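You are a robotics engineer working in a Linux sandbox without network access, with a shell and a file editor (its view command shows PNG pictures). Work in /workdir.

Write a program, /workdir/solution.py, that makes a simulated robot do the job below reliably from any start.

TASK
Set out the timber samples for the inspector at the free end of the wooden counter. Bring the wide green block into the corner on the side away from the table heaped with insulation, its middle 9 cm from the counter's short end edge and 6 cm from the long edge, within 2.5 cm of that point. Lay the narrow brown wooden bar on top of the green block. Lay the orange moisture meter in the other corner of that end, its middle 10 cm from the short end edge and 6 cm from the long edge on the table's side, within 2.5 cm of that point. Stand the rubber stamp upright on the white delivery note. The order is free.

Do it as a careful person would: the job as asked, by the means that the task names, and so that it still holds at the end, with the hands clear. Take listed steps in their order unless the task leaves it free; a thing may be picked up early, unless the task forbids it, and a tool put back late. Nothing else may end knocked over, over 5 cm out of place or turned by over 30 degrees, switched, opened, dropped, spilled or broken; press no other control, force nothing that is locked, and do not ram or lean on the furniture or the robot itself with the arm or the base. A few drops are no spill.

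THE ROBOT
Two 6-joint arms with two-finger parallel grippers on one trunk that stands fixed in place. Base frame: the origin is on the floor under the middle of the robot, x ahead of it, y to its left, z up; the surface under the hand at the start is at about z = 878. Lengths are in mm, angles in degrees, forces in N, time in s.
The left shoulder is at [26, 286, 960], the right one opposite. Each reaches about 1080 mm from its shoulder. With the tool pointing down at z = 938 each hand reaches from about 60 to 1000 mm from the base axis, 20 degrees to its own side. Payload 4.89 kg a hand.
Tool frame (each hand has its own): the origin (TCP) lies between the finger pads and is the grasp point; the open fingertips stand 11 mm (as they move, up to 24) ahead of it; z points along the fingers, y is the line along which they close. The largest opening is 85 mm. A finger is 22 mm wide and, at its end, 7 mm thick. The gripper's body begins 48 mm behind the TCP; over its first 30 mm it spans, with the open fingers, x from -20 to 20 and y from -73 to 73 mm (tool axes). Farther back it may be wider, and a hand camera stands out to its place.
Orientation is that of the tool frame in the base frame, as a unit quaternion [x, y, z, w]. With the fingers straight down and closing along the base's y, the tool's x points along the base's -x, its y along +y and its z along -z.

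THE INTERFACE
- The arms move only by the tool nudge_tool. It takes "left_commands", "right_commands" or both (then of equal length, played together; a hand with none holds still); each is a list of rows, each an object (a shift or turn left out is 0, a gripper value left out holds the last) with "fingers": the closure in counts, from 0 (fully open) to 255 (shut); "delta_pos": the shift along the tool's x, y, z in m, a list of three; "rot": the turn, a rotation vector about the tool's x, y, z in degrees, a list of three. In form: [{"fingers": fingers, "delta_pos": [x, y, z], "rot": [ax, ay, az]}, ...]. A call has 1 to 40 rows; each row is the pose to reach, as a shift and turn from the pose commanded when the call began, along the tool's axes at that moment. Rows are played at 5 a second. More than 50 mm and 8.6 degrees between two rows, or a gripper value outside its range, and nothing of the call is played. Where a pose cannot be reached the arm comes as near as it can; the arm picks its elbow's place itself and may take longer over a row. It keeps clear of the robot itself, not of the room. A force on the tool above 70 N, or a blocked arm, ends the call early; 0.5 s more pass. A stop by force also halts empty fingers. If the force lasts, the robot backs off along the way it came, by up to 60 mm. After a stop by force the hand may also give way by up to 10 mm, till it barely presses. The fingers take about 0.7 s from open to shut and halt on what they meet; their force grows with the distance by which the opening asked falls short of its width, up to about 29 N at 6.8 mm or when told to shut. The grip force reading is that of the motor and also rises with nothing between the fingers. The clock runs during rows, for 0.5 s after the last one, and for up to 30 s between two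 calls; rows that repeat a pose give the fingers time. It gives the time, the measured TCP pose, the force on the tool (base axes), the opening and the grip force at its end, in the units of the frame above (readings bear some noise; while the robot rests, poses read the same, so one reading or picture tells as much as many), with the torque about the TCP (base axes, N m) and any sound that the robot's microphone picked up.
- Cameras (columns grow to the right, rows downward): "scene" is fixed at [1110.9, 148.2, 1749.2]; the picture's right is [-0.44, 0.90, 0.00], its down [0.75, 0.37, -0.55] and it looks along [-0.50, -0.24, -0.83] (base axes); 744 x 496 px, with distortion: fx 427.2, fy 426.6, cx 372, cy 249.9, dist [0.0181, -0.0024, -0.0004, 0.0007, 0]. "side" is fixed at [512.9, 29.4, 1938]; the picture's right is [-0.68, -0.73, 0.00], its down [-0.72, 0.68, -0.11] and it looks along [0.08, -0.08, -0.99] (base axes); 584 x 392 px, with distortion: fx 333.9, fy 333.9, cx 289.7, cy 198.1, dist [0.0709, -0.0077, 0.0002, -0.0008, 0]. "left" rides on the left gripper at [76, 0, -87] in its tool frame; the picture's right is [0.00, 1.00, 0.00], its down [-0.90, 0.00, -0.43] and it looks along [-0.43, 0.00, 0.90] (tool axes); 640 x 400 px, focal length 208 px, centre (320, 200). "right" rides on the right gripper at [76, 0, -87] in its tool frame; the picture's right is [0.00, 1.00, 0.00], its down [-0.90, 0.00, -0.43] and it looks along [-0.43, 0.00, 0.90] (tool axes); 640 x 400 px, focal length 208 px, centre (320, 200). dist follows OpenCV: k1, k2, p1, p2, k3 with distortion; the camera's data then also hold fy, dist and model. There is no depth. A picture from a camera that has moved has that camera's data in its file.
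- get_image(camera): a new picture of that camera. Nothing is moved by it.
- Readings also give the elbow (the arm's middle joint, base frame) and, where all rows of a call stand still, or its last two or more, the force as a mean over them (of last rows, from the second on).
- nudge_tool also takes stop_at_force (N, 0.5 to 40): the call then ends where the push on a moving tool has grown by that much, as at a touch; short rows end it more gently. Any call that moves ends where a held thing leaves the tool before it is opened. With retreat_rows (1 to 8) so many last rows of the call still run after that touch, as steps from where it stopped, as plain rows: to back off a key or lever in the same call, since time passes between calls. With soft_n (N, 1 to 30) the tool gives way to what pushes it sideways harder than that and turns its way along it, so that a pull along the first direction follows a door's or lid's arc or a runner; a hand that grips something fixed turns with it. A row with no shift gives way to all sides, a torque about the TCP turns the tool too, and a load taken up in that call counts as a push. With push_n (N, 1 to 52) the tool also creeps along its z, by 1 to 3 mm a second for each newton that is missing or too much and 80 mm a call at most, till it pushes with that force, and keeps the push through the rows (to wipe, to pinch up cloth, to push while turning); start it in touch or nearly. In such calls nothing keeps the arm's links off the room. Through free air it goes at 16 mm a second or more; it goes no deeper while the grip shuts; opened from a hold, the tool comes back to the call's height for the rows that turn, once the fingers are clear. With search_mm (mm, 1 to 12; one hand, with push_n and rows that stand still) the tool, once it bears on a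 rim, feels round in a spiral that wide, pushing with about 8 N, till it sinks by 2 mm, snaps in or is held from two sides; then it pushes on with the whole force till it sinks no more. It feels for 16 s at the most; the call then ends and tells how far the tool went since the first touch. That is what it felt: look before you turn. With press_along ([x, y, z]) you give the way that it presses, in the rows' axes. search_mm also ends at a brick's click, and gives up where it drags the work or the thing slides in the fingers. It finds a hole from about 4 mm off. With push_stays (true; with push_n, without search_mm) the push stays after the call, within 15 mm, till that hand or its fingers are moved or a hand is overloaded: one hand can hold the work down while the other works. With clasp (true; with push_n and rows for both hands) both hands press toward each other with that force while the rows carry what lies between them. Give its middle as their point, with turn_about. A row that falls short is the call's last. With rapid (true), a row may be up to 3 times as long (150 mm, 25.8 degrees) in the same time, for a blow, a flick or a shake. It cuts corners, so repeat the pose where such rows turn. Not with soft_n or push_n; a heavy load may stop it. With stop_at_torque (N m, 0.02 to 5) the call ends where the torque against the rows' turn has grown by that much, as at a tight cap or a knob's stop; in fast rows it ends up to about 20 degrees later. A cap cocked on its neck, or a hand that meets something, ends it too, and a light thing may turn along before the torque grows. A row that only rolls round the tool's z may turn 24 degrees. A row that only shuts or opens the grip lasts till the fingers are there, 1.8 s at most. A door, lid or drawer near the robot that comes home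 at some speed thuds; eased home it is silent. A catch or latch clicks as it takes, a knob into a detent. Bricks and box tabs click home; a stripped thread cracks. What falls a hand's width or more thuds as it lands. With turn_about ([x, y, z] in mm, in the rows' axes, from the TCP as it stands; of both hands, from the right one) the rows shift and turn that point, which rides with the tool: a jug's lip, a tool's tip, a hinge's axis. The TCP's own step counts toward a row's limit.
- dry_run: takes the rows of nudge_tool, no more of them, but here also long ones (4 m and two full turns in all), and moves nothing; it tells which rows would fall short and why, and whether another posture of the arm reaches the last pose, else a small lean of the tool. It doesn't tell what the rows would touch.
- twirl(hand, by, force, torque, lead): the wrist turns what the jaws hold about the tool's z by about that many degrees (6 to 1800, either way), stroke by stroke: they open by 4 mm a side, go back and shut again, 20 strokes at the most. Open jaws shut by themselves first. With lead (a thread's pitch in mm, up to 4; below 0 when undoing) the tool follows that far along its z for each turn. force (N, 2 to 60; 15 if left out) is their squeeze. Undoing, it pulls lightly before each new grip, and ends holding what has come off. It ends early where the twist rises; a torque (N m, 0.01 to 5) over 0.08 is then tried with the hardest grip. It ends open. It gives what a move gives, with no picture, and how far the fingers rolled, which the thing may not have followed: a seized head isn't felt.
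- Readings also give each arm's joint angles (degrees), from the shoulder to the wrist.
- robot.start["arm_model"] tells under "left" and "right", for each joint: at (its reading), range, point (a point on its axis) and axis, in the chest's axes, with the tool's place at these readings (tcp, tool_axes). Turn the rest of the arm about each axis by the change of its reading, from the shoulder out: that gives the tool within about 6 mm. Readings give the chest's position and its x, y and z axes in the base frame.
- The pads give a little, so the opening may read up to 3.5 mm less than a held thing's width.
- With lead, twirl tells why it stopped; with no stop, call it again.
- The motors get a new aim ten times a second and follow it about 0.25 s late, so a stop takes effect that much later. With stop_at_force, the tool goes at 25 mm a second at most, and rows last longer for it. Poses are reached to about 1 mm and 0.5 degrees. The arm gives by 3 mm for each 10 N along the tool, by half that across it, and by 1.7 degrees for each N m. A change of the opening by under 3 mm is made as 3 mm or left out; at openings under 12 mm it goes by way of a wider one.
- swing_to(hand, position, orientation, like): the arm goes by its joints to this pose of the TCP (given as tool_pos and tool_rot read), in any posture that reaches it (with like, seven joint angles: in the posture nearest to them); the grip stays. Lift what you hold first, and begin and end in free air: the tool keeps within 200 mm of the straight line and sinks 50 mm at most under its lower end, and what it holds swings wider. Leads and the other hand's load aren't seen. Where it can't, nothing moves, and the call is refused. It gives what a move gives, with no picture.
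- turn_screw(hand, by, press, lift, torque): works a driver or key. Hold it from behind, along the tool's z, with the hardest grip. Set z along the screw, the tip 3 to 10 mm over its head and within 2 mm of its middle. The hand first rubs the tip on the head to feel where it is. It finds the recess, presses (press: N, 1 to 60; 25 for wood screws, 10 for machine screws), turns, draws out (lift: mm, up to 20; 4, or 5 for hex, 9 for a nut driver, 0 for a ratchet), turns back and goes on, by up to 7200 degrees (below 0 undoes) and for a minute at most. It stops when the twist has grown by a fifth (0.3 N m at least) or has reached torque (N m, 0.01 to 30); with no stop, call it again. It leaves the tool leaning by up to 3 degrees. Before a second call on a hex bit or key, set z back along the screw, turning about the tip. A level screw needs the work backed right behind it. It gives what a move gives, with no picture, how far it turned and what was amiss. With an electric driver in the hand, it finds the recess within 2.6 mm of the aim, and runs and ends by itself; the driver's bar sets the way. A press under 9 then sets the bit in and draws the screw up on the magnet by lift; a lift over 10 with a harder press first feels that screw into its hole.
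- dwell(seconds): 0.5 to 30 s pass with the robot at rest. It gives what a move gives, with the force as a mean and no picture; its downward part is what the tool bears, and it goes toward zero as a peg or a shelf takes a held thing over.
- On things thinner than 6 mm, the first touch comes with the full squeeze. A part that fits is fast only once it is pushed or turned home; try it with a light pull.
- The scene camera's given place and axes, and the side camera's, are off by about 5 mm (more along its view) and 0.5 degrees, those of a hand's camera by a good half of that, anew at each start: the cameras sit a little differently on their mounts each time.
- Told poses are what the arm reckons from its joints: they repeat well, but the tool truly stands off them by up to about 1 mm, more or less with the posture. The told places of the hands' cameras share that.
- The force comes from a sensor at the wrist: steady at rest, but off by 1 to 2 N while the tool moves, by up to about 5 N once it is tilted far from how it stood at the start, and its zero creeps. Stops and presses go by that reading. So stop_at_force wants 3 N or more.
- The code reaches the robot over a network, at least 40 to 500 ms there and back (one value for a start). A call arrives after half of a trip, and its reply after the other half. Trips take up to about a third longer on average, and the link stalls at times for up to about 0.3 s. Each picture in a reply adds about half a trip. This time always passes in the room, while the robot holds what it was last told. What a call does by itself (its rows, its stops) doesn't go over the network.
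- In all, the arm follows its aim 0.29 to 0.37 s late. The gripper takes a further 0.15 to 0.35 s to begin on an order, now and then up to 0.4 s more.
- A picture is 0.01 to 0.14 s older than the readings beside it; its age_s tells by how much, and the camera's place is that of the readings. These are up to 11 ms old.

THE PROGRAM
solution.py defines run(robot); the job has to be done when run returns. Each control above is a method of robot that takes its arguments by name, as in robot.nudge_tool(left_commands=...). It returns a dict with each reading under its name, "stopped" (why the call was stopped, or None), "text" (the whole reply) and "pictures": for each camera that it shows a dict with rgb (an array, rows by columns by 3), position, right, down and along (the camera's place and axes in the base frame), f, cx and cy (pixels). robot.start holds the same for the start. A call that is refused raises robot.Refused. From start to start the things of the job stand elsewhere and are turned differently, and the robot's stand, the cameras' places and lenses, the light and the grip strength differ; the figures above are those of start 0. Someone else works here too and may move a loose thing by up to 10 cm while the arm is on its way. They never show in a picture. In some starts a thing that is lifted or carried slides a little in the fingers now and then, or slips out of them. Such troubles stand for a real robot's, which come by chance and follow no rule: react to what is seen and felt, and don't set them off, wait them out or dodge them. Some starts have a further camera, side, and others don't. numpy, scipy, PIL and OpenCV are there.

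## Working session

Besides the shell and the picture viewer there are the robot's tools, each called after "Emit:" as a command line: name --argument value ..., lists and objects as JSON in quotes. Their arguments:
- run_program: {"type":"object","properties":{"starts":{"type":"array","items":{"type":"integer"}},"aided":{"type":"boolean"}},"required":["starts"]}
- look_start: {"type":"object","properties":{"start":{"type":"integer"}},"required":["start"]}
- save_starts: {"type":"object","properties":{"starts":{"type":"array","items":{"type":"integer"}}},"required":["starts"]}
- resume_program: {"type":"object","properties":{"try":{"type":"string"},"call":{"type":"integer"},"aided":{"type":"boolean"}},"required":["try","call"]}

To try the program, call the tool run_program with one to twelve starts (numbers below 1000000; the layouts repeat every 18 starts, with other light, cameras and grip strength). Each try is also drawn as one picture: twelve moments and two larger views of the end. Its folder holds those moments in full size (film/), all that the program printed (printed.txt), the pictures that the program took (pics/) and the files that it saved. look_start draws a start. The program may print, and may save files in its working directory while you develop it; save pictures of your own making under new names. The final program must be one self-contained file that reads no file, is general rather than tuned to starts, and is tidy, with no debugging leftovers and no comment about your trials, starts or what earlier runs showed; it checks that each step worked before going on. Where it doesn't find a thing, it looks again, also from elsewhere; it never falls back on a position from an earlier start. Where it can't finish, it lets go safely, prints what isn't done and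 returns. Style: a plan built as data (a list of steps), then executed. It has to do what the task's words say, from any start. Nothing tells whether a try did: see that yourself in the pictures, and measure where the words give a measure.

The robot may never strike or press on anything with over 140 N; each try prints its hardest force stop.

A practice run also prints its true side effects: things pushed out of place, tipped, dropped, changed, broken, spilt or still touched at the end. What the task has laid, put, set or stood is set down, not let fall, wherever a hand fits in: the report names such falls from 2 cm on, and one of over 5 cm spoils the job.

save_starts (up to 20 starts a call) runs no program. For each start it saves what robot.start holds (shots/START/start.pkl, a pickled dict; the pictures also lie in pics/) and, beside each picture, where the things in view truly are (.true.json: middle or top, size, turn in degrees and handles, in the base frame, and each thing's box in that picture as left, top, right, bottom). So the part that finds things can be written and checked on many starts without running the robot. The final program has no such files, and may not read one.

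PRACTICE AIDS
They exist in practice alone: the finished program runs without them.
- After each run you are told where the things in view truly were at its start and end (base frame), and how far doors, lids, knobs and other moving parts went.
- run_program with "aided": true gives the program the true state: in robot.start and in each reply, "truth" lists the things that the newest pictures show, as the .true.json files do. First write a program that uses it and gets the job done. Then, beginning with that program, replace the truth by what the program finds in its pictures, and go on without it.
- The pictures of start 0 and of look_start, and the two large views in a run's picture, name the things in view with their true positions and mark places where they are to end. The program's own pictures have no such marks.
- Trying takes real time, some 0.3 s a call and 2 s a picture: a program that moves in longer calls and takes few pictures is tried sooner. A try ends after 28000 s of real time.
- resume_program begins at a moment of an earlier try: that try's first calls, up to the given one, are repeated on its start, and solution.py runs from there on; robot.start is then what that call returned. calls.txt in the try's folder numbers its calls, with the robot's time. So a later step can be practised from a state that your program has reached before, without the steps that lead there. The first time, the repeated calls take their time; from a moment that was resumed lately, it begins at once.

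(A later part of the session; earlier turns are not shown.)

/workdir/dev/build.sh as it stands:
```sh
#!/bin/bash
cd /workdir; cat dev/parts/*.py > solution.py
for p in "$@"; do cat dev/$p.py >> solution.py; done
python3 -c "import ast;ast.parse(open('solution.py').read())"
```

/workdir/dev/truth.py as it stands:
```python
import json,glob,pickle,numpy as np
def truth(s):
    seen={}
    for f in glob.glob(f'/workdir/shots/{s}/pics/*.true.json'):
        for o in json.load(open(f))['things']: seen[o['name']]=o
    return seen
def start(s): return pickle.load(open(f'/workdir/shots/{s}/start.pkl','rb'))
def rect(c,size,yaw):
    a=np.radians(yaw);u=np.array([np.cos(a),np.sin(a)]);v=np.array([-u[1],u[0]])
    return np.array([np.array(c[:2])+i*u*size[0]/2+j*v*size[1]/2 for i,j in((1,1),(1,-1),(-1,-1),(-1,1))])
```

Emit:
run_program --starts '[10,11,12,13,14,15,16,17]' --aided true

```text
start 10: the program crashed; ended at 58 s after 14 calls; force stops 0; side effects: none; picture: runs/009_start10/film.png
truly, at the start (base frame, mm): moisture meter middle [888.0, 220.0, 892.0], turned 0.0 degrees; counter frame middle [687.0, 703.0, 439.0], turned -90.0 degrees; rubber stamp middle [424.0, -102.0, 917.0], turned 111.0 degrees; delivery note middle [720.0, -40.0, 878.0], its own corners [[531.0, 40.0, 878.0], [627.0, -223.0, 878.0], [909.0, -120.0, 878.0], [813.0, 143.0, 878.0]], 100% lying open; treated block middle [420.0, 65.0, 897.0], turned -90.0 degrees; rough cleat middle [666.0, 224.0, 897.0], turned -39.0 degrees; moisture meter power switch middle [888.0, 179.0, 922.0], turned to -0.0 degrees (shut 0.0, open 50.0)
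truly, at the end (base frame, mm): moisture meter middle [888.0, 220.0, 892.0], turned 0.0 degrees; counter frame middle [687.0, 703.0, 439.0], turned -90.0 degrees; rubber stamp middle [424.0, -102.0, 917.0], turned 111.0 degrees; delivery note middle [720.0, -40.0, 878.0], its own corners [[531.0, 40.0, 878.0], [627.0, -223.0, 878.0], [909.0, -120.0, 878.0], [813.0, 143.0, 878.0]], 100% lying open; treated block middle [420.0, 65.0, 897.0], turned -90.0 degrees; rough cleat middle [666.0, 224.0, 897.0], turned -39.0 degrees
truly, parts that move: moisture meter power switch turns from 0 (shut) to 50 (open) degrees: -0 at the start, -0 to -0 on the way, -0 at the end
Traceback (most recent call last):
  File "solution.py", line 1300, in run
    try: _run(spy)
         ~~~~^^^^^
  File "solution.py", line 1246, in run
    job.work(PLAN, reasons)
    ~~~~~~~~^^^^^^^^^^^^^^^
  File "solution.py", line 1237, in work
    self.do(step, easy_only=round_number == 0)
    ~~~~~~~^^^^^^^^^^^^^^^^^^^^^^^^^^^^^^^^^^^
  File "solution.py", line 1211, in do
    self.check(move.arm, name, must_see=False)
    ~~~~~~~~~~^^^^^^^^^^^^^^^^^^^^^^^^^^^^^^^^
  File "solution.py", line 1067, in check
    if not self.scene.update(view, name) and (must_see or self.scene.is_gone(view, name)):
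           ~~~~~~~~~~~~~~~~~^^^^^^^^^^^^
  File "solution.py", line 520, in update
    self.follow_others(view, name)
    ~~~~~~~~~~~~~~~~~~^^^^^^^^^^^^
  File "solution.py", line 514, in follow_others
    if near and self.is_gone(view, other, in_sight=0.45) and self.locate([view], other, pose):
                ~~~~~~~~~~~~^^^^^^^^^^^^^^^^^^^^^^^^^^^^
TypeError: _gone2() got an unexpected keyword argument 'in_sight'

start 11: the program crashed; ended at 88 s after 38 calls; force stops 0; side effects: none; picture: runs/009_start11/film.png
truly, at the start (base frame, mm): moisture meter middle [890.0, 528.0, 892.0], turned 0.0 degrees; counter frame middle [587.0, 754.0, 439.0], turned -90.0 degrees; rubber stamp middle [302.0, 49.0, 917.0], turned -131.0 degrees; delivery note middle [620.0, 10.0, 878.0], its own corners [[431.0, 90.0, 878.0], [527.0, -173.0, 878.0], [809.0, -70.0, 878.0], [713.0, 193.0, 878.0]], 100% lying open; treated block middle [290.0, 318.0, 897.0], turned -90.0 degrees; rough cleat middle [640.0, 280.0, 897.0], turned -64.0 degrees; flooring plank middle [400.0, 685.0, 927.0], turned -83.0 degrees; flooring plank middle [410.0, 725.0, 941.0], turned -85.0 degrees; flooring plank middle [390.0, 730.0, 955.0], turned -83.0 degrees; moisture meter power switch middle [890.0, 488.0, 922.0], turned to -0.0 degrees (shut 0.0, open 50.0)
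truly, at the end (base frame, mm): moisture meter middle [890.0, 528.0, 892.0], turned 0.0 degrees; counter frame middle [587.0, 754.0, 439.0], turned -90.0 degrees; rubber stamp middle [422.0, 34.0, 917.0], turned -132.0 degrees; delivery note middle [620.0, 10.0, 878.0], its own corners [[431.0, 90.0, 878.0], [527.0, -173.0, 878.0], [809.0, -70.0, 878.0], [713.0, 193.0, 878.0]], 100% lying open; treated block middle [291.0, 318.0, 897.0], turned -90.0 degrees; rough cleat middle [640.0, 280.0, 897.0], turned -64.0 degrees; flooring plank middle [390.0, 730.0, 955.0], turned -83.0 degrees; flooring plank middle [410.0, 725.0, 941.0], turned -85.0 degrees; flooring plank middle [400.0, 685.0, 927.0], turned -83.0 degrees; flooring plank middle [360.0, 1030.0, 899.0], turned -87.0 degrees
truly, parts that move: moisture meter power switch turns from 0 (shut) to 50 (open) degrees: -0 at the start, -0 to -0 on the way, -0 at the end
#21 carry stamp right gap 70 from [301, 50, 946] yaw 51 tilt 0 roll 0 n=5 zmax 962 -> [619, 11, 879] yaw 50 (0.2s)
Traceback (most recent call last):
  File "solution.py", line 1300, in run
    try: _run(spy)
         ~~~~^^^^^
  File "solution.py", line 1246, in run
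    job.work(PLAN, reasons)
    ~~~~~~~~^^^^^^^^^^^^^^^
  File "solution.py", line 1237, in work
    self.do(step, easy_only=round_number == 0)
    ~~~~~~~^^^^^^^^^^^^^^^^^^^^^^^^^^^^^^^^^^^
  File "solution.py", line 1217, in do
    getattr(self, move.kind)(move)
    ~~~~~~~~~~~~~~~~~~~~~~~~^^^^^^
  File "solution.py", line 1276, in g
    print(f"#{self.robot.n} {move.note}"); return f(self, move)
                                                  ~^^^^^^^^^^^^
  File "solution.py", line 1102, in carry
    self.haul(move, hold)
    ~~~~~~~~~^^^^^^^^^^^^
  File "solution.py", line 1121, in haul
    self.scene.follow_others(view, name)
    ~~~~~~~~~~~~~~~~~~~~~~~~^^^^^^^^^^^^
  File "solution.py", line 514, in follow_others
    if near and self.is_gone(view, other, in_sight=0.45) and self.locate([view], other, pose):
                ~~~~~~~~~~~~^^^^^^^^^^^^^^^^^^^^^^^^^^^^
TypeError: _gone2() got an unexpected keyword argument 'in_sight'

start 12: the program crashed; ended at 57 s after 15 calls; force stops 0; side effects: none; picture: runs/009_start12/film.png
truly, at the start (base frame, mm): moisture meter middle [883.0, 314.0, 892.0], turned 0.0 degrees; counter frame middle [687.0, 603.0, 439.0], turned -90.0 degrees; rubber stamp middle [493.0, -15.0, 917.0], turned 77.0 degrees; delivery note middle [720.0, -140.0, 878.0], its own corners [[531.0, -60.0, 878.0], [627.0, -323.0, 878.0], [909.0, -220.0, 878.0], [813.0, 43.0, 878.0]], 100% lying open; treated block middle [399.0, -193.0, 897.0], turned -90.0 degrees; rough cleat middle [685.0, 187.0, 897.0], turned 2.0 degrees; flooring plank middle [500.0, 535.0, 927.0], turned -83.0 degrees; flooring plank middle [490.0, 580.0, 955.0], turned -83.0 degrees; flooring plank middle [510.0, 575.0, 941.0], turned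 -85.0 degrees; moisture meter power switch middle [883.0, 273.0, 922.0], turned to -0.0 degrees (shut 0.0, open 50.0)
truly, at the end (base frame, mm): moisture meter middle [883.0, 314.0, 892.0], turned 0.0 degrees; counter frame middle [687.0, 603.0, 439.0], turned -90.0 degrees; rubber stamp middle [493.0, -15.0, 917.0], turned 77.0 degrees; delivery note middle [720.0, -140.0, 878.0], its own corners [[531.0, -60.0, 878.0], [627.0, -323.0, 878.0], [909.0, -220.0, 878.0], [813.0, 43.0, 878.0]], 100% lying open; treated block middle [399.0, -193.0, 897.0], turned -90.0 degrees; rough cleat middle [685.0, 187.0, 897.0], turned 2.0 degrees
truly, parts that move: moisture meter power switch turns from 0 (shut) to 50 (open) degrees: -0 at the start, -0 to -0 on the way, -0 at the end
Traceback (most recent call last):
  File "solution.py", line 1300, in run
    try: _run(spy)
         ~~~~^^^^^
  File "solution.py", line 1246, in run
    job.work(PLAN, reasons)
    ~~~~~~~~^^^^^^^^^^^^^^^
  File "solution.py", line 1237, in work
    self.do(step, easy_only=round_number == 0)
    ~~~~~~~^^^^^^^^^^^^^^^^^^^^^^^^^^^^^^^^^^^
  File "solution.py", line 1211, in do
    self.check(move.arm, name, must_see=False)
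    ~~~~~~~~~~^^^^^^^^^^^^^^^^^^^^^^^^^^^^^^^^
  File "solution.py", line 1067, in check
    if not self.scene.update(view, name) and (must_see or self.scene.is_gone(view, name)):
           ~~~~~~~~~~~~~~~~~^^^^^^^^^^^^
  File "solution.py", line 520, in update
    self.follow_others(view, name)
    ~~~~~~~~~~~~~~~~~~^^^^^^^^^^^^
  File "solution.py", line 514, in follow_others
    if near and self.is_gone(view, other, in_sight=0.45) and self.locate([view], other, pose):
                ~~~~~~~~~~~~^^^^^^^^^^^^^^^^^^^^^^^^^^^^
TypeError: _gone2() got an unexpected keyword argument 'in_sight'

start 13: the program crashed; ended at 63 s after 16 calls; force stops 0; side effects: none; picture: runs/009_start13/film.png
truly, at the start (base frame, mm): moisture meter middle [971.0, 300.0, 892.0], turned 0.0 degrees; counter frame middle [687.0, 653.0, 439.0], turned -90.0 degrees; rubber stamp middle [434.0, 47.0, 917.0], turned 166.0 degrees; delivery note middle [720.0, -90.0, 878.0], its own corners [[531.0, -10.0, 878.0], [627.0, -273.0, 878.0], [909.0, -170.0, 878.0], [813.0, 93.0, 878.0]], 100% lying open; treated block middle [446.0, 207.0, 897.0], turned -90.0 degrees; rough cleat middle [870.0, 168.0, 897.0], turned 61.0 degrees; flooring plank middle [500.0, 585.0, 927.0], turned -83.0 degrees
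truly, at the end (base frame, mm): moisture meter middle [971.0, 300.0, 892.0], turned 0.0 degrees; counter frame middle [687.0, 653.0, 439.0], turned -90.0 degrees; rubber stamp middle [434.0, 47.0, 917.0], turned 166.0 degrees; delivery note middle [720.0, -90.0, 878.0], its own corners [[531.0, -10.0, 878.0], [627.0, -273.0, 878.0], [909.0, -170.0, 878.0], [813.0, 93.0, 878.0]], 100% lying open; treated block middle [446.0, 207.0, 897.0], turned -90.0 degrees; rough cleat middle [870.0, 168.0, 897.0], turned 61.0 degrees; flooring plank middle [490.0, 630.0, 955.0], turned -83.0 degrees; flooring plank middle [510.0, 625.0, 941.0], turned -85.0 degrees; flooring plank middle [500.0, 585.0, 927.0], turned -83.0 degrees; flooring plank middle [460.0, 930.0, 899.0], turned -87.0 degrees; flooring plank middle [440.0, 950.0, 913.0], turned -87.0 degrees; flooring plank middle [450.0, 945.0, 885.0], turned -87.0 degrees
truly, parts that move: moisture meter power switch turns from 0 (shut) to 50 (open) degrees: -0 at the start, -0 to -0 on the way, -0 at the end
Traceback (most recent call last):
  File "solution.py", line 1300, in run
    try: _run(spy)
         ~~~~^^^^^
  File "solution.py", line 1246, in run
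    job.work(PLAN, reasons)
    ~~~~~~~~^^^^^^^^^^^^^^^
  File "solution.py", line 1237, in work
    self.do(step, easy_only=round_number == 0)
    ~~~~~~~^^^^^^^^^^^^^^^^^^^^^^^^^^^^^^^^^^^
  File "solution.py", line 1211, in do
    self.check(move.arm, name, must_see=False)
    ~~~~~~~~~~^^^^^^^^^^^^^^^^^^^^^^^^^^^^^^^^
  File "solution.py", line 1067, in check
    if not self.scene.update(view, name) and (must_see or self.scene.is_gone(view, name)):
           ~~~~~~~~~~~~~~~~~^^^^^^^^^^^^
  File "solution.py", line 520, in update
    self.follow_others(view, name)
    ~~~~~~~~~~~~~~~~~~^^^^^^^^^^^^
  File "solution.py", line 514, in follow_others
    if near and self.is_gone(view, other, in_sight=0.45) and self.locate([view], other, pose):
                ~~~~~~~~~~~~^^^^^^^^^^^^^^^^^^^^^^^^^^^^
TypeError: _gone2() got an unexpected keyword argument 'in_sight'

start 14: the program crashed; ended at 88 s after 32 calls; force stops 0; side effects: none; picture: runs/009_start14/film.png
truly, at the start (base frame, mm): moisture meter middle [990.0, 383.0, 892.0], turned 0.0 degrees; counter frame middle [687.0, 653.0, 439.0], turned -90.0 degrees; rubber stamp middle [468.0, -270.0, 917.0], turned 167.0 degrees; delivery note middle [720.0, -90.0, 878.0], its own corners [[531.0, -10.0, 878.0], [627.0, -273.0, 878.0], [909.0, -170.0, 878.0], [813.0, 93.0, 878.0]], 100% lying open; treated block middle [438.0, 204.0, 897.0], turned -90.0 degrees; rough cleat middle [738.0, 177.0, 897.0], turned 90.0 degrees; flooring plank middle [500.0, 585.0, 927.0], turned -83.0 degrees; flooring plank middle [510.0, 625.0, 941.0], turned -85.0 degrees; flooring plank middle [490.0, 630.0, 955.0], turned -83.0 degrees; moisture meter power switch middle [990.0, 342.0, 922.0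], turned to -0.0 degrees (shut 0.0, open 50.0)
truly, at the end (base frame, mm): moisture meter middle [990.0, 383.0, 892.0], turned 0.0 degrees; counter frame middle [687.0, 653.0, 439.0], turned -90.0 degrees; rubber stamp middle [531.0, -225.0, 917.0], turned 168.0 degrees; delivery note middle [720.0, -90.0, 878.0], its own corners [[531.0, -10.0, 878.0], [627.0, -273.0, 878.0], [909.0, -170.0, 878.0], [813.0, 93.0, 878.0]], 100% lying open; treated block middle [438.0, 204.0, 897.0], turned -90.0 degrees; rough cleat middle [738.0, 177.0, 897.0], turned 90.0 degrees
truly, parts that move: moisture meter power switch turns from 0 (shut) to 50 (open) degrees: -0 at the start, -0 to -0 on the way, -0 at the end
#17 carry stamp left gap 70 from [468, -269, 946] yaw -42 tilt 0 roll 0 n=5 zmax 962 -> [722, -89, 879] yaw 170 (0.2s)
Traceback (most recent call last):
  File "solution.py", line 1300, in run
    try: _run(spy)
         ~~~~^^^^^
  File "solution.py", line 1246, in run
    job.work(PLAN, reasons)
    ~~~~~~~~^^^^^^^^^^^^^^^
  File "solution.py", line 1237, in work
    self.do(step, easy_only=round_number == 0)
    ~~~~~~~^^^^^^^^^^^^^^^^^^^^^^^^^^^^^^^^^^^
  File "solution.py", line 1217, in do
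    getattr(self, move.kind)(move)
    ~~~~~~~~~~~~~~~~~~~~~~~~^^^^^^
  File "solution.py", line 1276, in g
    print(f"#{self.robot.n} {move.note}"); return f(self, move)
                                                  ~^^^^^^^^^^^^
  File "solution.py", line 1102, in carry
    self.haul(move, hold)
    ~~~~~~~~~^^^^^^^^^^^^
  File "solution.py", line 1121, in haul
    self.scene.follow_others(view, name)
    ~~~~~~~~~~~~~~~~~~~~~~~~^^^^^^^^^^^^
  File "solution.py", line 514, in follow_others
    if near and self.is_gone(view, other, in_sight=0.45) and self.locate([view], other, pose):
                ~~~~~~~~~~~~^^^^^^^^^^^^^^^^^^^^^^^^^^^^
TypeError: _gone2() got an unexpected keyword argument 'in_sight'

start 15: the program crashed; ended at 62 s after 15 calls; force stops 0; side effects: none; picture: runs/009_start15/film.png
truly, at the start (base frame, mm): moisture meter middle [841.0, 169.0, 892.0], turned 0.0 degrees; counter frame middle [637.0, 653.0, 439.0], turned -90.0 degrees; rubber stamp middle [422.0, -86.0, 917.0], turned -132.0 degrees; delivery note middle [670.0, -90.0, 878.0], its own corners [[481.0, -10.0, 878.0], [577.0, -273.0, 878.0], [859.0, -170.0, 878.0], [763.0, 93.0, 878.0]], 100% lying open; treated block middle [434.0, 75.0, 897.0], turned -90.0 degrees; rough cleat middle [683.0, 260.0, 897.0], turned 49.0 degrees; moisture meter power switch middle [841.0, 128.0, 922.0], turned to -0.0 degrees (shut 0.0, open 50.0); flooring plank middle [450.0, 585.0, 927.0], turned -83.0 degrees; flooring plank middle [460.0, 625.0, 941.0], turned -85.0 degrees; flooring plank middle [440.0, 630.0, 955.0], turned -83.0 degrees
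truly, at the end (base frame, mm): moisture meter middle [841.0, 169.0, 892.0], turned 0.0 degrees; counter frame middle [637.0, 653.0, 439.0], turned -90.0 degrees; rubber stamp middle [422.0, -86.0, 917.0], turned -132.0 degrees; delivery note middle [670.0, -90.0, 878.0], its own corners [[481.0, -10.0, 878.0], [577.0, -273.0, 878.0], [859.0, -170.0, 878.0], [763.0, 93.0, 878.0]], 100% lying open; treated block middle [434.0, 75.0, 897.0], turned -90.0 degrees; rough cleat middle [683.0, 260.0, 897.0], turned 49.0 degrees
truly, parts that move: moisture meter power switch turns from 0 (shut) to 50 (open) degrees: -0 at the start, -0 to -0 on the way, -0 at the end
Traceback (most recent call last):
  File "solution.py", line 1300, in run
    try: _run(spy)
         ~~~~^^^^^
  File "solution.py", line 1246, in run
    job.work(PLAN, reasons)
    ~~~~~~~~^^^^^^^^^^^^^^^
  File "solution.py", line 1237, in work
    self.do(step, easy_only=round_number == 0)
    ~~~~~~~^^^^^^^^^^^^^^^^^^^^^^^^^^^^^^^^^^^
  File "solution.py", line 1211, in do
    self.check(move.arm, name, must_see=False)
    ~~~~~~~~~~^^^^^^^^^^^^^^^^^^^^^^^^^^^^^^^^
  File "solution.py", line 1067, in check
    if not self.scene.update(view, name) and (must_see or self.scene.is_gone(view, name)):
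           ~~~~~~~~~~~~~~~~~^^^^^^^^^^^^
  File "solution.py", line 520, in update
    self.follow_others(view, name)
    ~~~~~~~~~~~~~~~~~~^^^^^^^^^^^^
  File "solution.py", line 514, in follow_others
    if near and self.is_gone(view, other, in_sight=0.45) and self.locate([view], other, pose):
                ~~~~~~~~~~~~^^^^^^^^^^^^^^^^^^^^^^^^^^^^
TypeError: _gone2() got an unexpected keyword argument 'in_sight'

start 16: the program crashed; ended at 64 s after 16 calls; force stops 0; side effects: none; picture: runs/009_start16/film.png
truly, at the start (base frame, mm): moisture meter middle [805.0, 175.0, 892.0], turned 0.0 degrees; counter frame middle [637.0, 553.0, 439.0], turned -90.0 degrees; rubber stamp middle [325.0, -192.0, 917.0], turned 108.0 degrees; delivery note middle [670.0, -190.0, 878.0], its own corners [[481.0, -110.0, 878.0], [577.0, -373.0, 878.0], [859.0, -270.0, 878.0], [763.0, -7.0, 878.0]], 100% lying open; treated block middle [343.0, 2.0, 897.0], turned -90.0 degrees; rough cleat middle [677.0, 69.0, 897.0], turned 129.0 degrees; moisture meter power switch middle [805.0, 135.0, 922.0], turned to -0.0 degrees (shut 0.0, open 50.0); flooring plank middle [450.0, 485.0, 927.0], turned -83.0 degrees
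truly, at the end (base frame, mm): moisture meter middle [805.0, 175.0, 892.0], turned 0.0 degrees; counter frame middle [637.0, 553.0, 439.0], turned -90.0 degrees; rubber stamp middle [325.0, -192.0, 917.0], turned 108.0 degrees; delivery note middle [670.0, -190.0, 878.0], its own corners [[481.0, -110.0, 878.0], [577.0, -373.0, 878.0], [859.0, -270.0, 878.0], [763.0, -7.0, 878.0]], 100% lying open; treated block middle [343.0, 2.0, 897.0], turned -90.0 degrees; rough cleat middle [677.0, 69.0, 897.0], turned 129.0 degrees; flooring plank middle [440.0, 530.0, 955.0], turned -83.0 degrees; flooring plank middle [460.0, 525.0, 941.0], turned -85.0 degrees; flooring plank middle [390.0, 850.0, 913.0], turned -87.0 degrees; flooring plank middle [410.0, 830.0, 899.0], turned -87.0 degrees; flooring plank middle [450.0, 485.0, 927.0], turned -83.0 degrees; flooring plank middle [400.0, 845.0, 885.0], turned -87.0 degrees
truly, parts that move: moisture meter power switch turns from 0 (shut) to 50 (open) degrees: -0 at the start, -0 to -0 on the way, -0 at the end
Traceback (most recent call last):
  File "solution.py", line 1300, in run
    try: _run(spy)
         ~~~~^^^^^
  File "solution.py", line 1246, in run
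    job.work(PLAN, reasons)
    ~~~~~~~~^^^^^^^^^^^^^^^
  File "solution.py", line 1237, in work
    self.do(step, easy_only=round_number == 0)
    ~~~~~~~^^^^^^^^^^^^^^^^^^^^^^^^^^^^^^^^^^^
  File "solution.py", line 1211, in do
    self.check(move.arm, name, must_see=False)
    ~~~~~~~~~~^^^^^^^^^^^^^^^^^^^^^^^^^^^^^^^^
  File "solution.py", line 1067, in check
    if not self.scene.update(view, name) and (must_see or self.scene.is_gone(view, name)):
           ~~~~~~~~~~~~~~~~~^^^^^^^^^^^^
  File "solution.py", line 520, in update
    self.follow_others(view, name)
    ~~~~~~~~~~~~~~~~~~^^^^^^^^^^^^
  File "solution.py", line 514, in follow_others
    if near and self.is_gone(view, other, in_sight=0.45) and self.locate([view], other, pose):
                ~~~~~~~~~~~~^^^^^^^^^^^^^^^^^^^^^^^^^^^^
TypeError: _gone2() got an unexpected keyword argument 'in_sight'

start 17: the program crashed; ended at 79 s after 28 calls; force stops 0; side effects: none; picture: runs/009_start17/film.png
truly, at the start (base frame, mm): moisture meter middle [705.0, 415.0, 892.0], turned 0.0 degrees; counter frame middle [637.0, 754.0, 439.0], turned -90.0 degrees; rubber stamp middle [417.0, -3.0, 917.0], turned 127.0 degrees; delivery note middle [670.0, 10.0, 878.0], its own corners [[481.0, 90.0, 878.0], [577.0, -173.0, 878.0], [859.0, -70.0, 878.0], [763.0, 193.0, 878.0]], 100% lying open; treated block middle [347.0, 315.0, 897.0], turned -90.0 degrees; rough cleat middle [628.0, 294.0, 897.0], turned 104.0 degrees; moisture meter power switch middle [705.0, 375.0, 922.0], turned to -0.0 degrees (shut 0.0, open 50.0); flooring plank middle [450.0, 685.0, 927.0], turned -83.0 degrees; flooring plank middle [460.0, 725.0, 941.0], turned -85.0 degrees; flooring plank middle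 [440.0, 730.0, 955.0], turned -83.0 degrees
truly, at the end (base frame, mm): moisture meter middle [705.0, 415.0, 892.0], turned 0.0 degrees; counter frame middle [637.0, 754.0, 439.0], turned -90.0 degrees; rubber stamp middle [458.0, 0.0, 917.0], turned 128.0 degrees; delivery note middle [670.0, 10.0, 878.0], its own corners [[481.0, 90.0, 878.0], [577.0, -173.0, 878.0], [859.0, -70.0, 878.0], [763.0, 193.0, 878.0]], 100% lying open; treated block middle [347.0, 315.0, 897.0], turned -90.0 degrees; rough cleat middle [628.0, 294.0, 897.0], turned 104.0 degrees; flooring plank middle [440.0, 730.0, 955.0], turned -83.0 degrees; flooring plank middle [460.0, 725.0, 941.0], turned -85.0 degrees; flooring plank middle [450.0, 685.0, 927.0], turned -83.0 degrees; flooring plank middle [410.0, 1030.0, 899.0], turned -87.0 degrees
truly, parts that move: moisture meter power switch turns from 0 (shut) to 50 (open) degrees: -0 at the start, -0 to -0 on the way, -0 at the end
#15 carry stamp right gap 70 from [416, -3, 946] yaw 37 tilt 0 roll 0 n=5 zmax 962 -> [671, 10, 879] yaw 125 (0.2s)
Traceback (most recent call last):
  File "solution.py", line 1300, in run
    try: _run(spy)
         ~~~~^^^^^
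  File "solution.py", line 1246, in run
    job.work(PLAN, reasons)
    ~~~~~~~~^^^^^^^^^^^^^^^
  File "solution.py", line 1237, in work
    self.do(step, easy_only=round_number == 0)
    ~~~~~~~^^^^^^^^^^^^^^^^^^^^^^^^^^^^^^^^^^^
  File "solution.py", line 1217, in do
    getattr(self, move.kind)(move)
    ~~~~~~~~~~~~~~~~~~~~~~~~^^^^^^
  File "solution.py", line 1276, in g
    print(f"#{self.robot.n} {move.note}"); return f(self, move)
                                                  ~^^^^^^^^^^^^
  File "solution.py", line 1102, in carry
    self.haul(move, hold)
    ~~~~~~~~~^^^^^^^^^^^^
  File "solution.py", line 1121, in haul
    self.scene.follow_others(view, name)
    ~~~~~~~~~~~~~~~~~~~~~~~~^^^^^^^^^^^^
  File "solution.py", line 514, in follow_others
    if near and self.is_gone(view, other, in_sight=0.45) and self.locate([view], other, pose):
                ~~~~~~~~~~~~^^^^^^^^^^^^^^^^^^^^^^^^^^^^
TypeError: _gone2() got an unexpected keyword argument 'in_sight'
```

```bash
cd /workdir && sed -i 's/def _gone2(self, view, name):/def _gone2(self, view, name, **kw):/; s/g = _gone(self, view, name)/g = _gone(self, view, name, **kw)/' dev/log.py && dev/build.sh log && rm -rf runs/009_*; grep -n "_gone" solution.py
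```

```text
505:    def is_gone(self, view, name, in_sight=0.2):
514:            if near and self.is_gone(view, other, in_sight=0.45) and self.locate([view], other, pose):
1067:        if not self.scene.update(view, name) and (must_see or self.scene.is_gone(view, name)):
1073:        lost = not self.scene.update(view, name) and self.scene.is_gone(view, name)
1320:_gone = Scene.is_gone
1321:def _gone2(self, view, name, **kw):
1322:    g = _gone(self, view, name, **kw)
1325:Scene.is_gone = _gone2
```

Emit:
run_program --starts '[10,17]' --aided true

```text
start 10: the program ran to its end; ended at 430 s after 250 calls; force stops 0; side effects: none; picture: runs/010_start10/film.png
truly, at the start (base frame, mm): moisture meter middle [888.0, 220.0, 892.0], turned 0.0 degrees; counter frame middle [687.0, 703.0, 439.0], turned -90.0 degrees; rubber stamp middle [424.0, -102.0, 917.0], turned 111.0 degrees; delivery note middle [720.0, -40.0, 878.0], its own corners [[531.0, 40.0, 878.0], [627.0, -223.0, 878.0], [909.0, -120.0, 878.0], [813.0, 143.0, 878.0]], 100% lying open; treated block middle [420.0, 65.0, 897.0], turned -90.0 degrees; rough cleat middle [666.0, 224.0, 897.0], turned -39.0 degrees; moisture meter power switch middle [888.0, 179.0, 922.0], turned to -0.0 degrees (shut 0.0, open 50.0)
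truly, at the end (base frame, mm): moisture meter middle [962.0, -152.0, 892.0], turned 166.0 degrees; counter frame middle [687.0, 703.0, 439.0], turned -90.0 degrees; rubber stamp middle [721.0, -41.0, 917.0], turned 111.0 degrees; delivery note middle [720.0, -40.0, 878.0], its own corners [[531.0, 40.0, 878.0], [627.0, -223.0, 878.0], [909.0, -120.0, 878.0], [813.0, 143.0, 878.0]], 100% lying open; treated block middle [410.0, -161.0, 897.0], turned -90.0 degrees; rough cleat middle [409.0, -161.0, 935.0], turned -90.0 degrees; flooring plank middle [490.0, 680.0, 955.0], turned -83.0 degrees; flooring plank middle [510.0, 675.0, 941.0], turned -85.0 degrees; flooring plank middle [500.0, 635.0, 927.0], turned -83.0 degrees; flooring plank middle [440.0, 1000.0, 913.0], turned -87.0 degrees
truly, parts that move: moisture meter power switch turns from 0 (shut) to 50 (open) degrees: -0 at the start, -0 to -0 on the way, -0 at the end
#16 carry stamp left gap 70 from [423, -101, 946] yaw -40 tilt 0 roll 0 n=5 zmax 962 -> [719, -39, 879] yaw 110 (0.2s)
#47 drag block left gap 0 from [420, 65, 940] yaw -0 tilt 0 roll 0 n=2 zmax 940 -> [410, 46, 878] yaw 90 (0.9s)
#63 push block right gap 57.0 from [413, 157, 906] yaw 90 tilt 0 roll 0 n=4 zmax 906 -> [412, -161, 878] yaw 90 (0.6s)
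plan bar None
#84 carry meter left gap 85.0 from [888, 220, 903] yaw -90 tilt 0 roll 0 n=7 zmax 918 -> [540, 119, 878] yaw -0 (0.7s)
plan meter None
#136 drag bar left gap 0 from [695, 201, 940] yaw -38 tilt 0 roll 0 n=4 zmax 940 -> [707, 192, 878] yaw 142 (0.9s)
   WEAK 141 bar 0.27
#154 push bar left gap 22 from [674, 153, 910] yaw -129 tilt 0 roll 0 n=2 zmax 910 -> [737, 232, 878] yaw 141 (0.8s)
#169 carry bar left gap 68 from [738, 232, 910] yaw -39 tilt 0 roll 0 n=7 zmax 963 -> [409, -161, 916] yaw 90 (0.2s)
#205 carry meter right gap 85.0 from [545, 119, 904] yaw -0 tilt 22 roll 0 n=7 zmax 919 -> [962, -152, 878] yaw -105 (0.4s)
Everything was seen in its place.

start 17: the program ran to its end; ended at 378 s after 224 calls; force stops 0; side effects: none; picture: runs/010_start17/film.png
truly, at the start (base frame, mm): moisture meter middle [705.0, 415.0, 892.0], turned 0.0 degrees; counter frame middle [637.0, 754.0, 439.0], turned -90.0 degrees; rubber stamp middle [417.0, -3.0, 917.0], turned 127.0 degrees; delivery note middle [670.0, 10.0, 878.0], its own corners [[481.0, 90.0, 878.0], [577.0, -173.0, 878.0], [859.0, -70.0, 878.0], [763.0, 193.0, 878.0]], 100% lying open; treated block middle [347.0, 315.0, 897.0], turned -90.0 degrees; rough cleat middle [628.0, 294.0, 897.0], turned 104.0 degrees; moisture meter power switch middle [705.0, 375.0, 922.0], turned to -0.0 degrees (shut 0.0, open 50.0); flooring plank middle [450.0, 685.0, 927.0], turned -83.0 degrees; flooring plank middle [460.0, 725.0, 941.0], turned -85.0 degrees; flooring plank middle [440.0, 730.0, 955.0], turned -83.0 degrees
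truly, at the end (base frame, mm): moisture meter middle [914.0, -102.0, 892.0], turned 14.0 degrees; counter frame middle [637.0, 754.0, 439.0], turned -90.0 degrees; rubber stamp middle [672.0, 8.0, 917.0], turned 122.0 degrees; delivery note middle [670.0, 9.0, 878.0], its own corners [[485.0, 96.0, 878.0], [570.0, -171.0, 878.0], [856.0, -79.0, 878.0], [770.0, 188.0, 878.0]], 100% lying open; treated block middle [355.0, -111.0, 897.0], turned -90.0 degrees; rough cleat middle [356.0, -113.0, 935.0], turned 90.0 degrees; flooring plank middle [440.0, 730.0, 955.0], turned -83.0 degrees; flooring plank middle [460.0, 725.0, 941.0], turned -85.0 degrees; flooring plank middle [450.0, 685.0, 927.0], turned -83.0 degrees
truly, parts that move: moisture meter power switch turns from 0 (shut) to 50 (open) degrees: -0 at the start, -0 to -0 on the way, -0 at the end
#16 carry stamp right gap 70 from [416, -4, 946] yaw 38 tilt 0 roll 0 n=5 zmax 962 -> [671, 9, 879] yaw 125 (0.1s)
#46 drag block left gap 0 from [346, 315, 940] yaw 0 tilt 0 roll 0 n=13 zmax 940 -> [359, 87, 878] yaw 90 (1.0s)
#83 push block right gap 57.0 from [359, 202, 906] yaw 90 tilt 0 roll 0 n=4 zmax 906 -> [359, -111, 878] yaw 90 (0.7s)
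plan bar None
#103 carry meter left gap 85.0 from [705, 422, 904] yaw 91 tilt 38 roll 0 n=5 zmax 919 -> [912, -101, 878] yaw 105 (0.3s)
#160 drag bar left gap 0 from [628, 294, 940] yaw 14 tilt 0 roll 0 n=5 zmax 940 -> [647, 216, 878] yaw 104 (0.9s)
#181 carry bar right gap 68 from [646, 217, 910] yaw 104 tilt 0 roll 0 n=7 zmax 963 -> [355, -113, 916] yaw 90 (1.8s)
   WEAK 190 bar 0.27
Everything was seen in its place.
```

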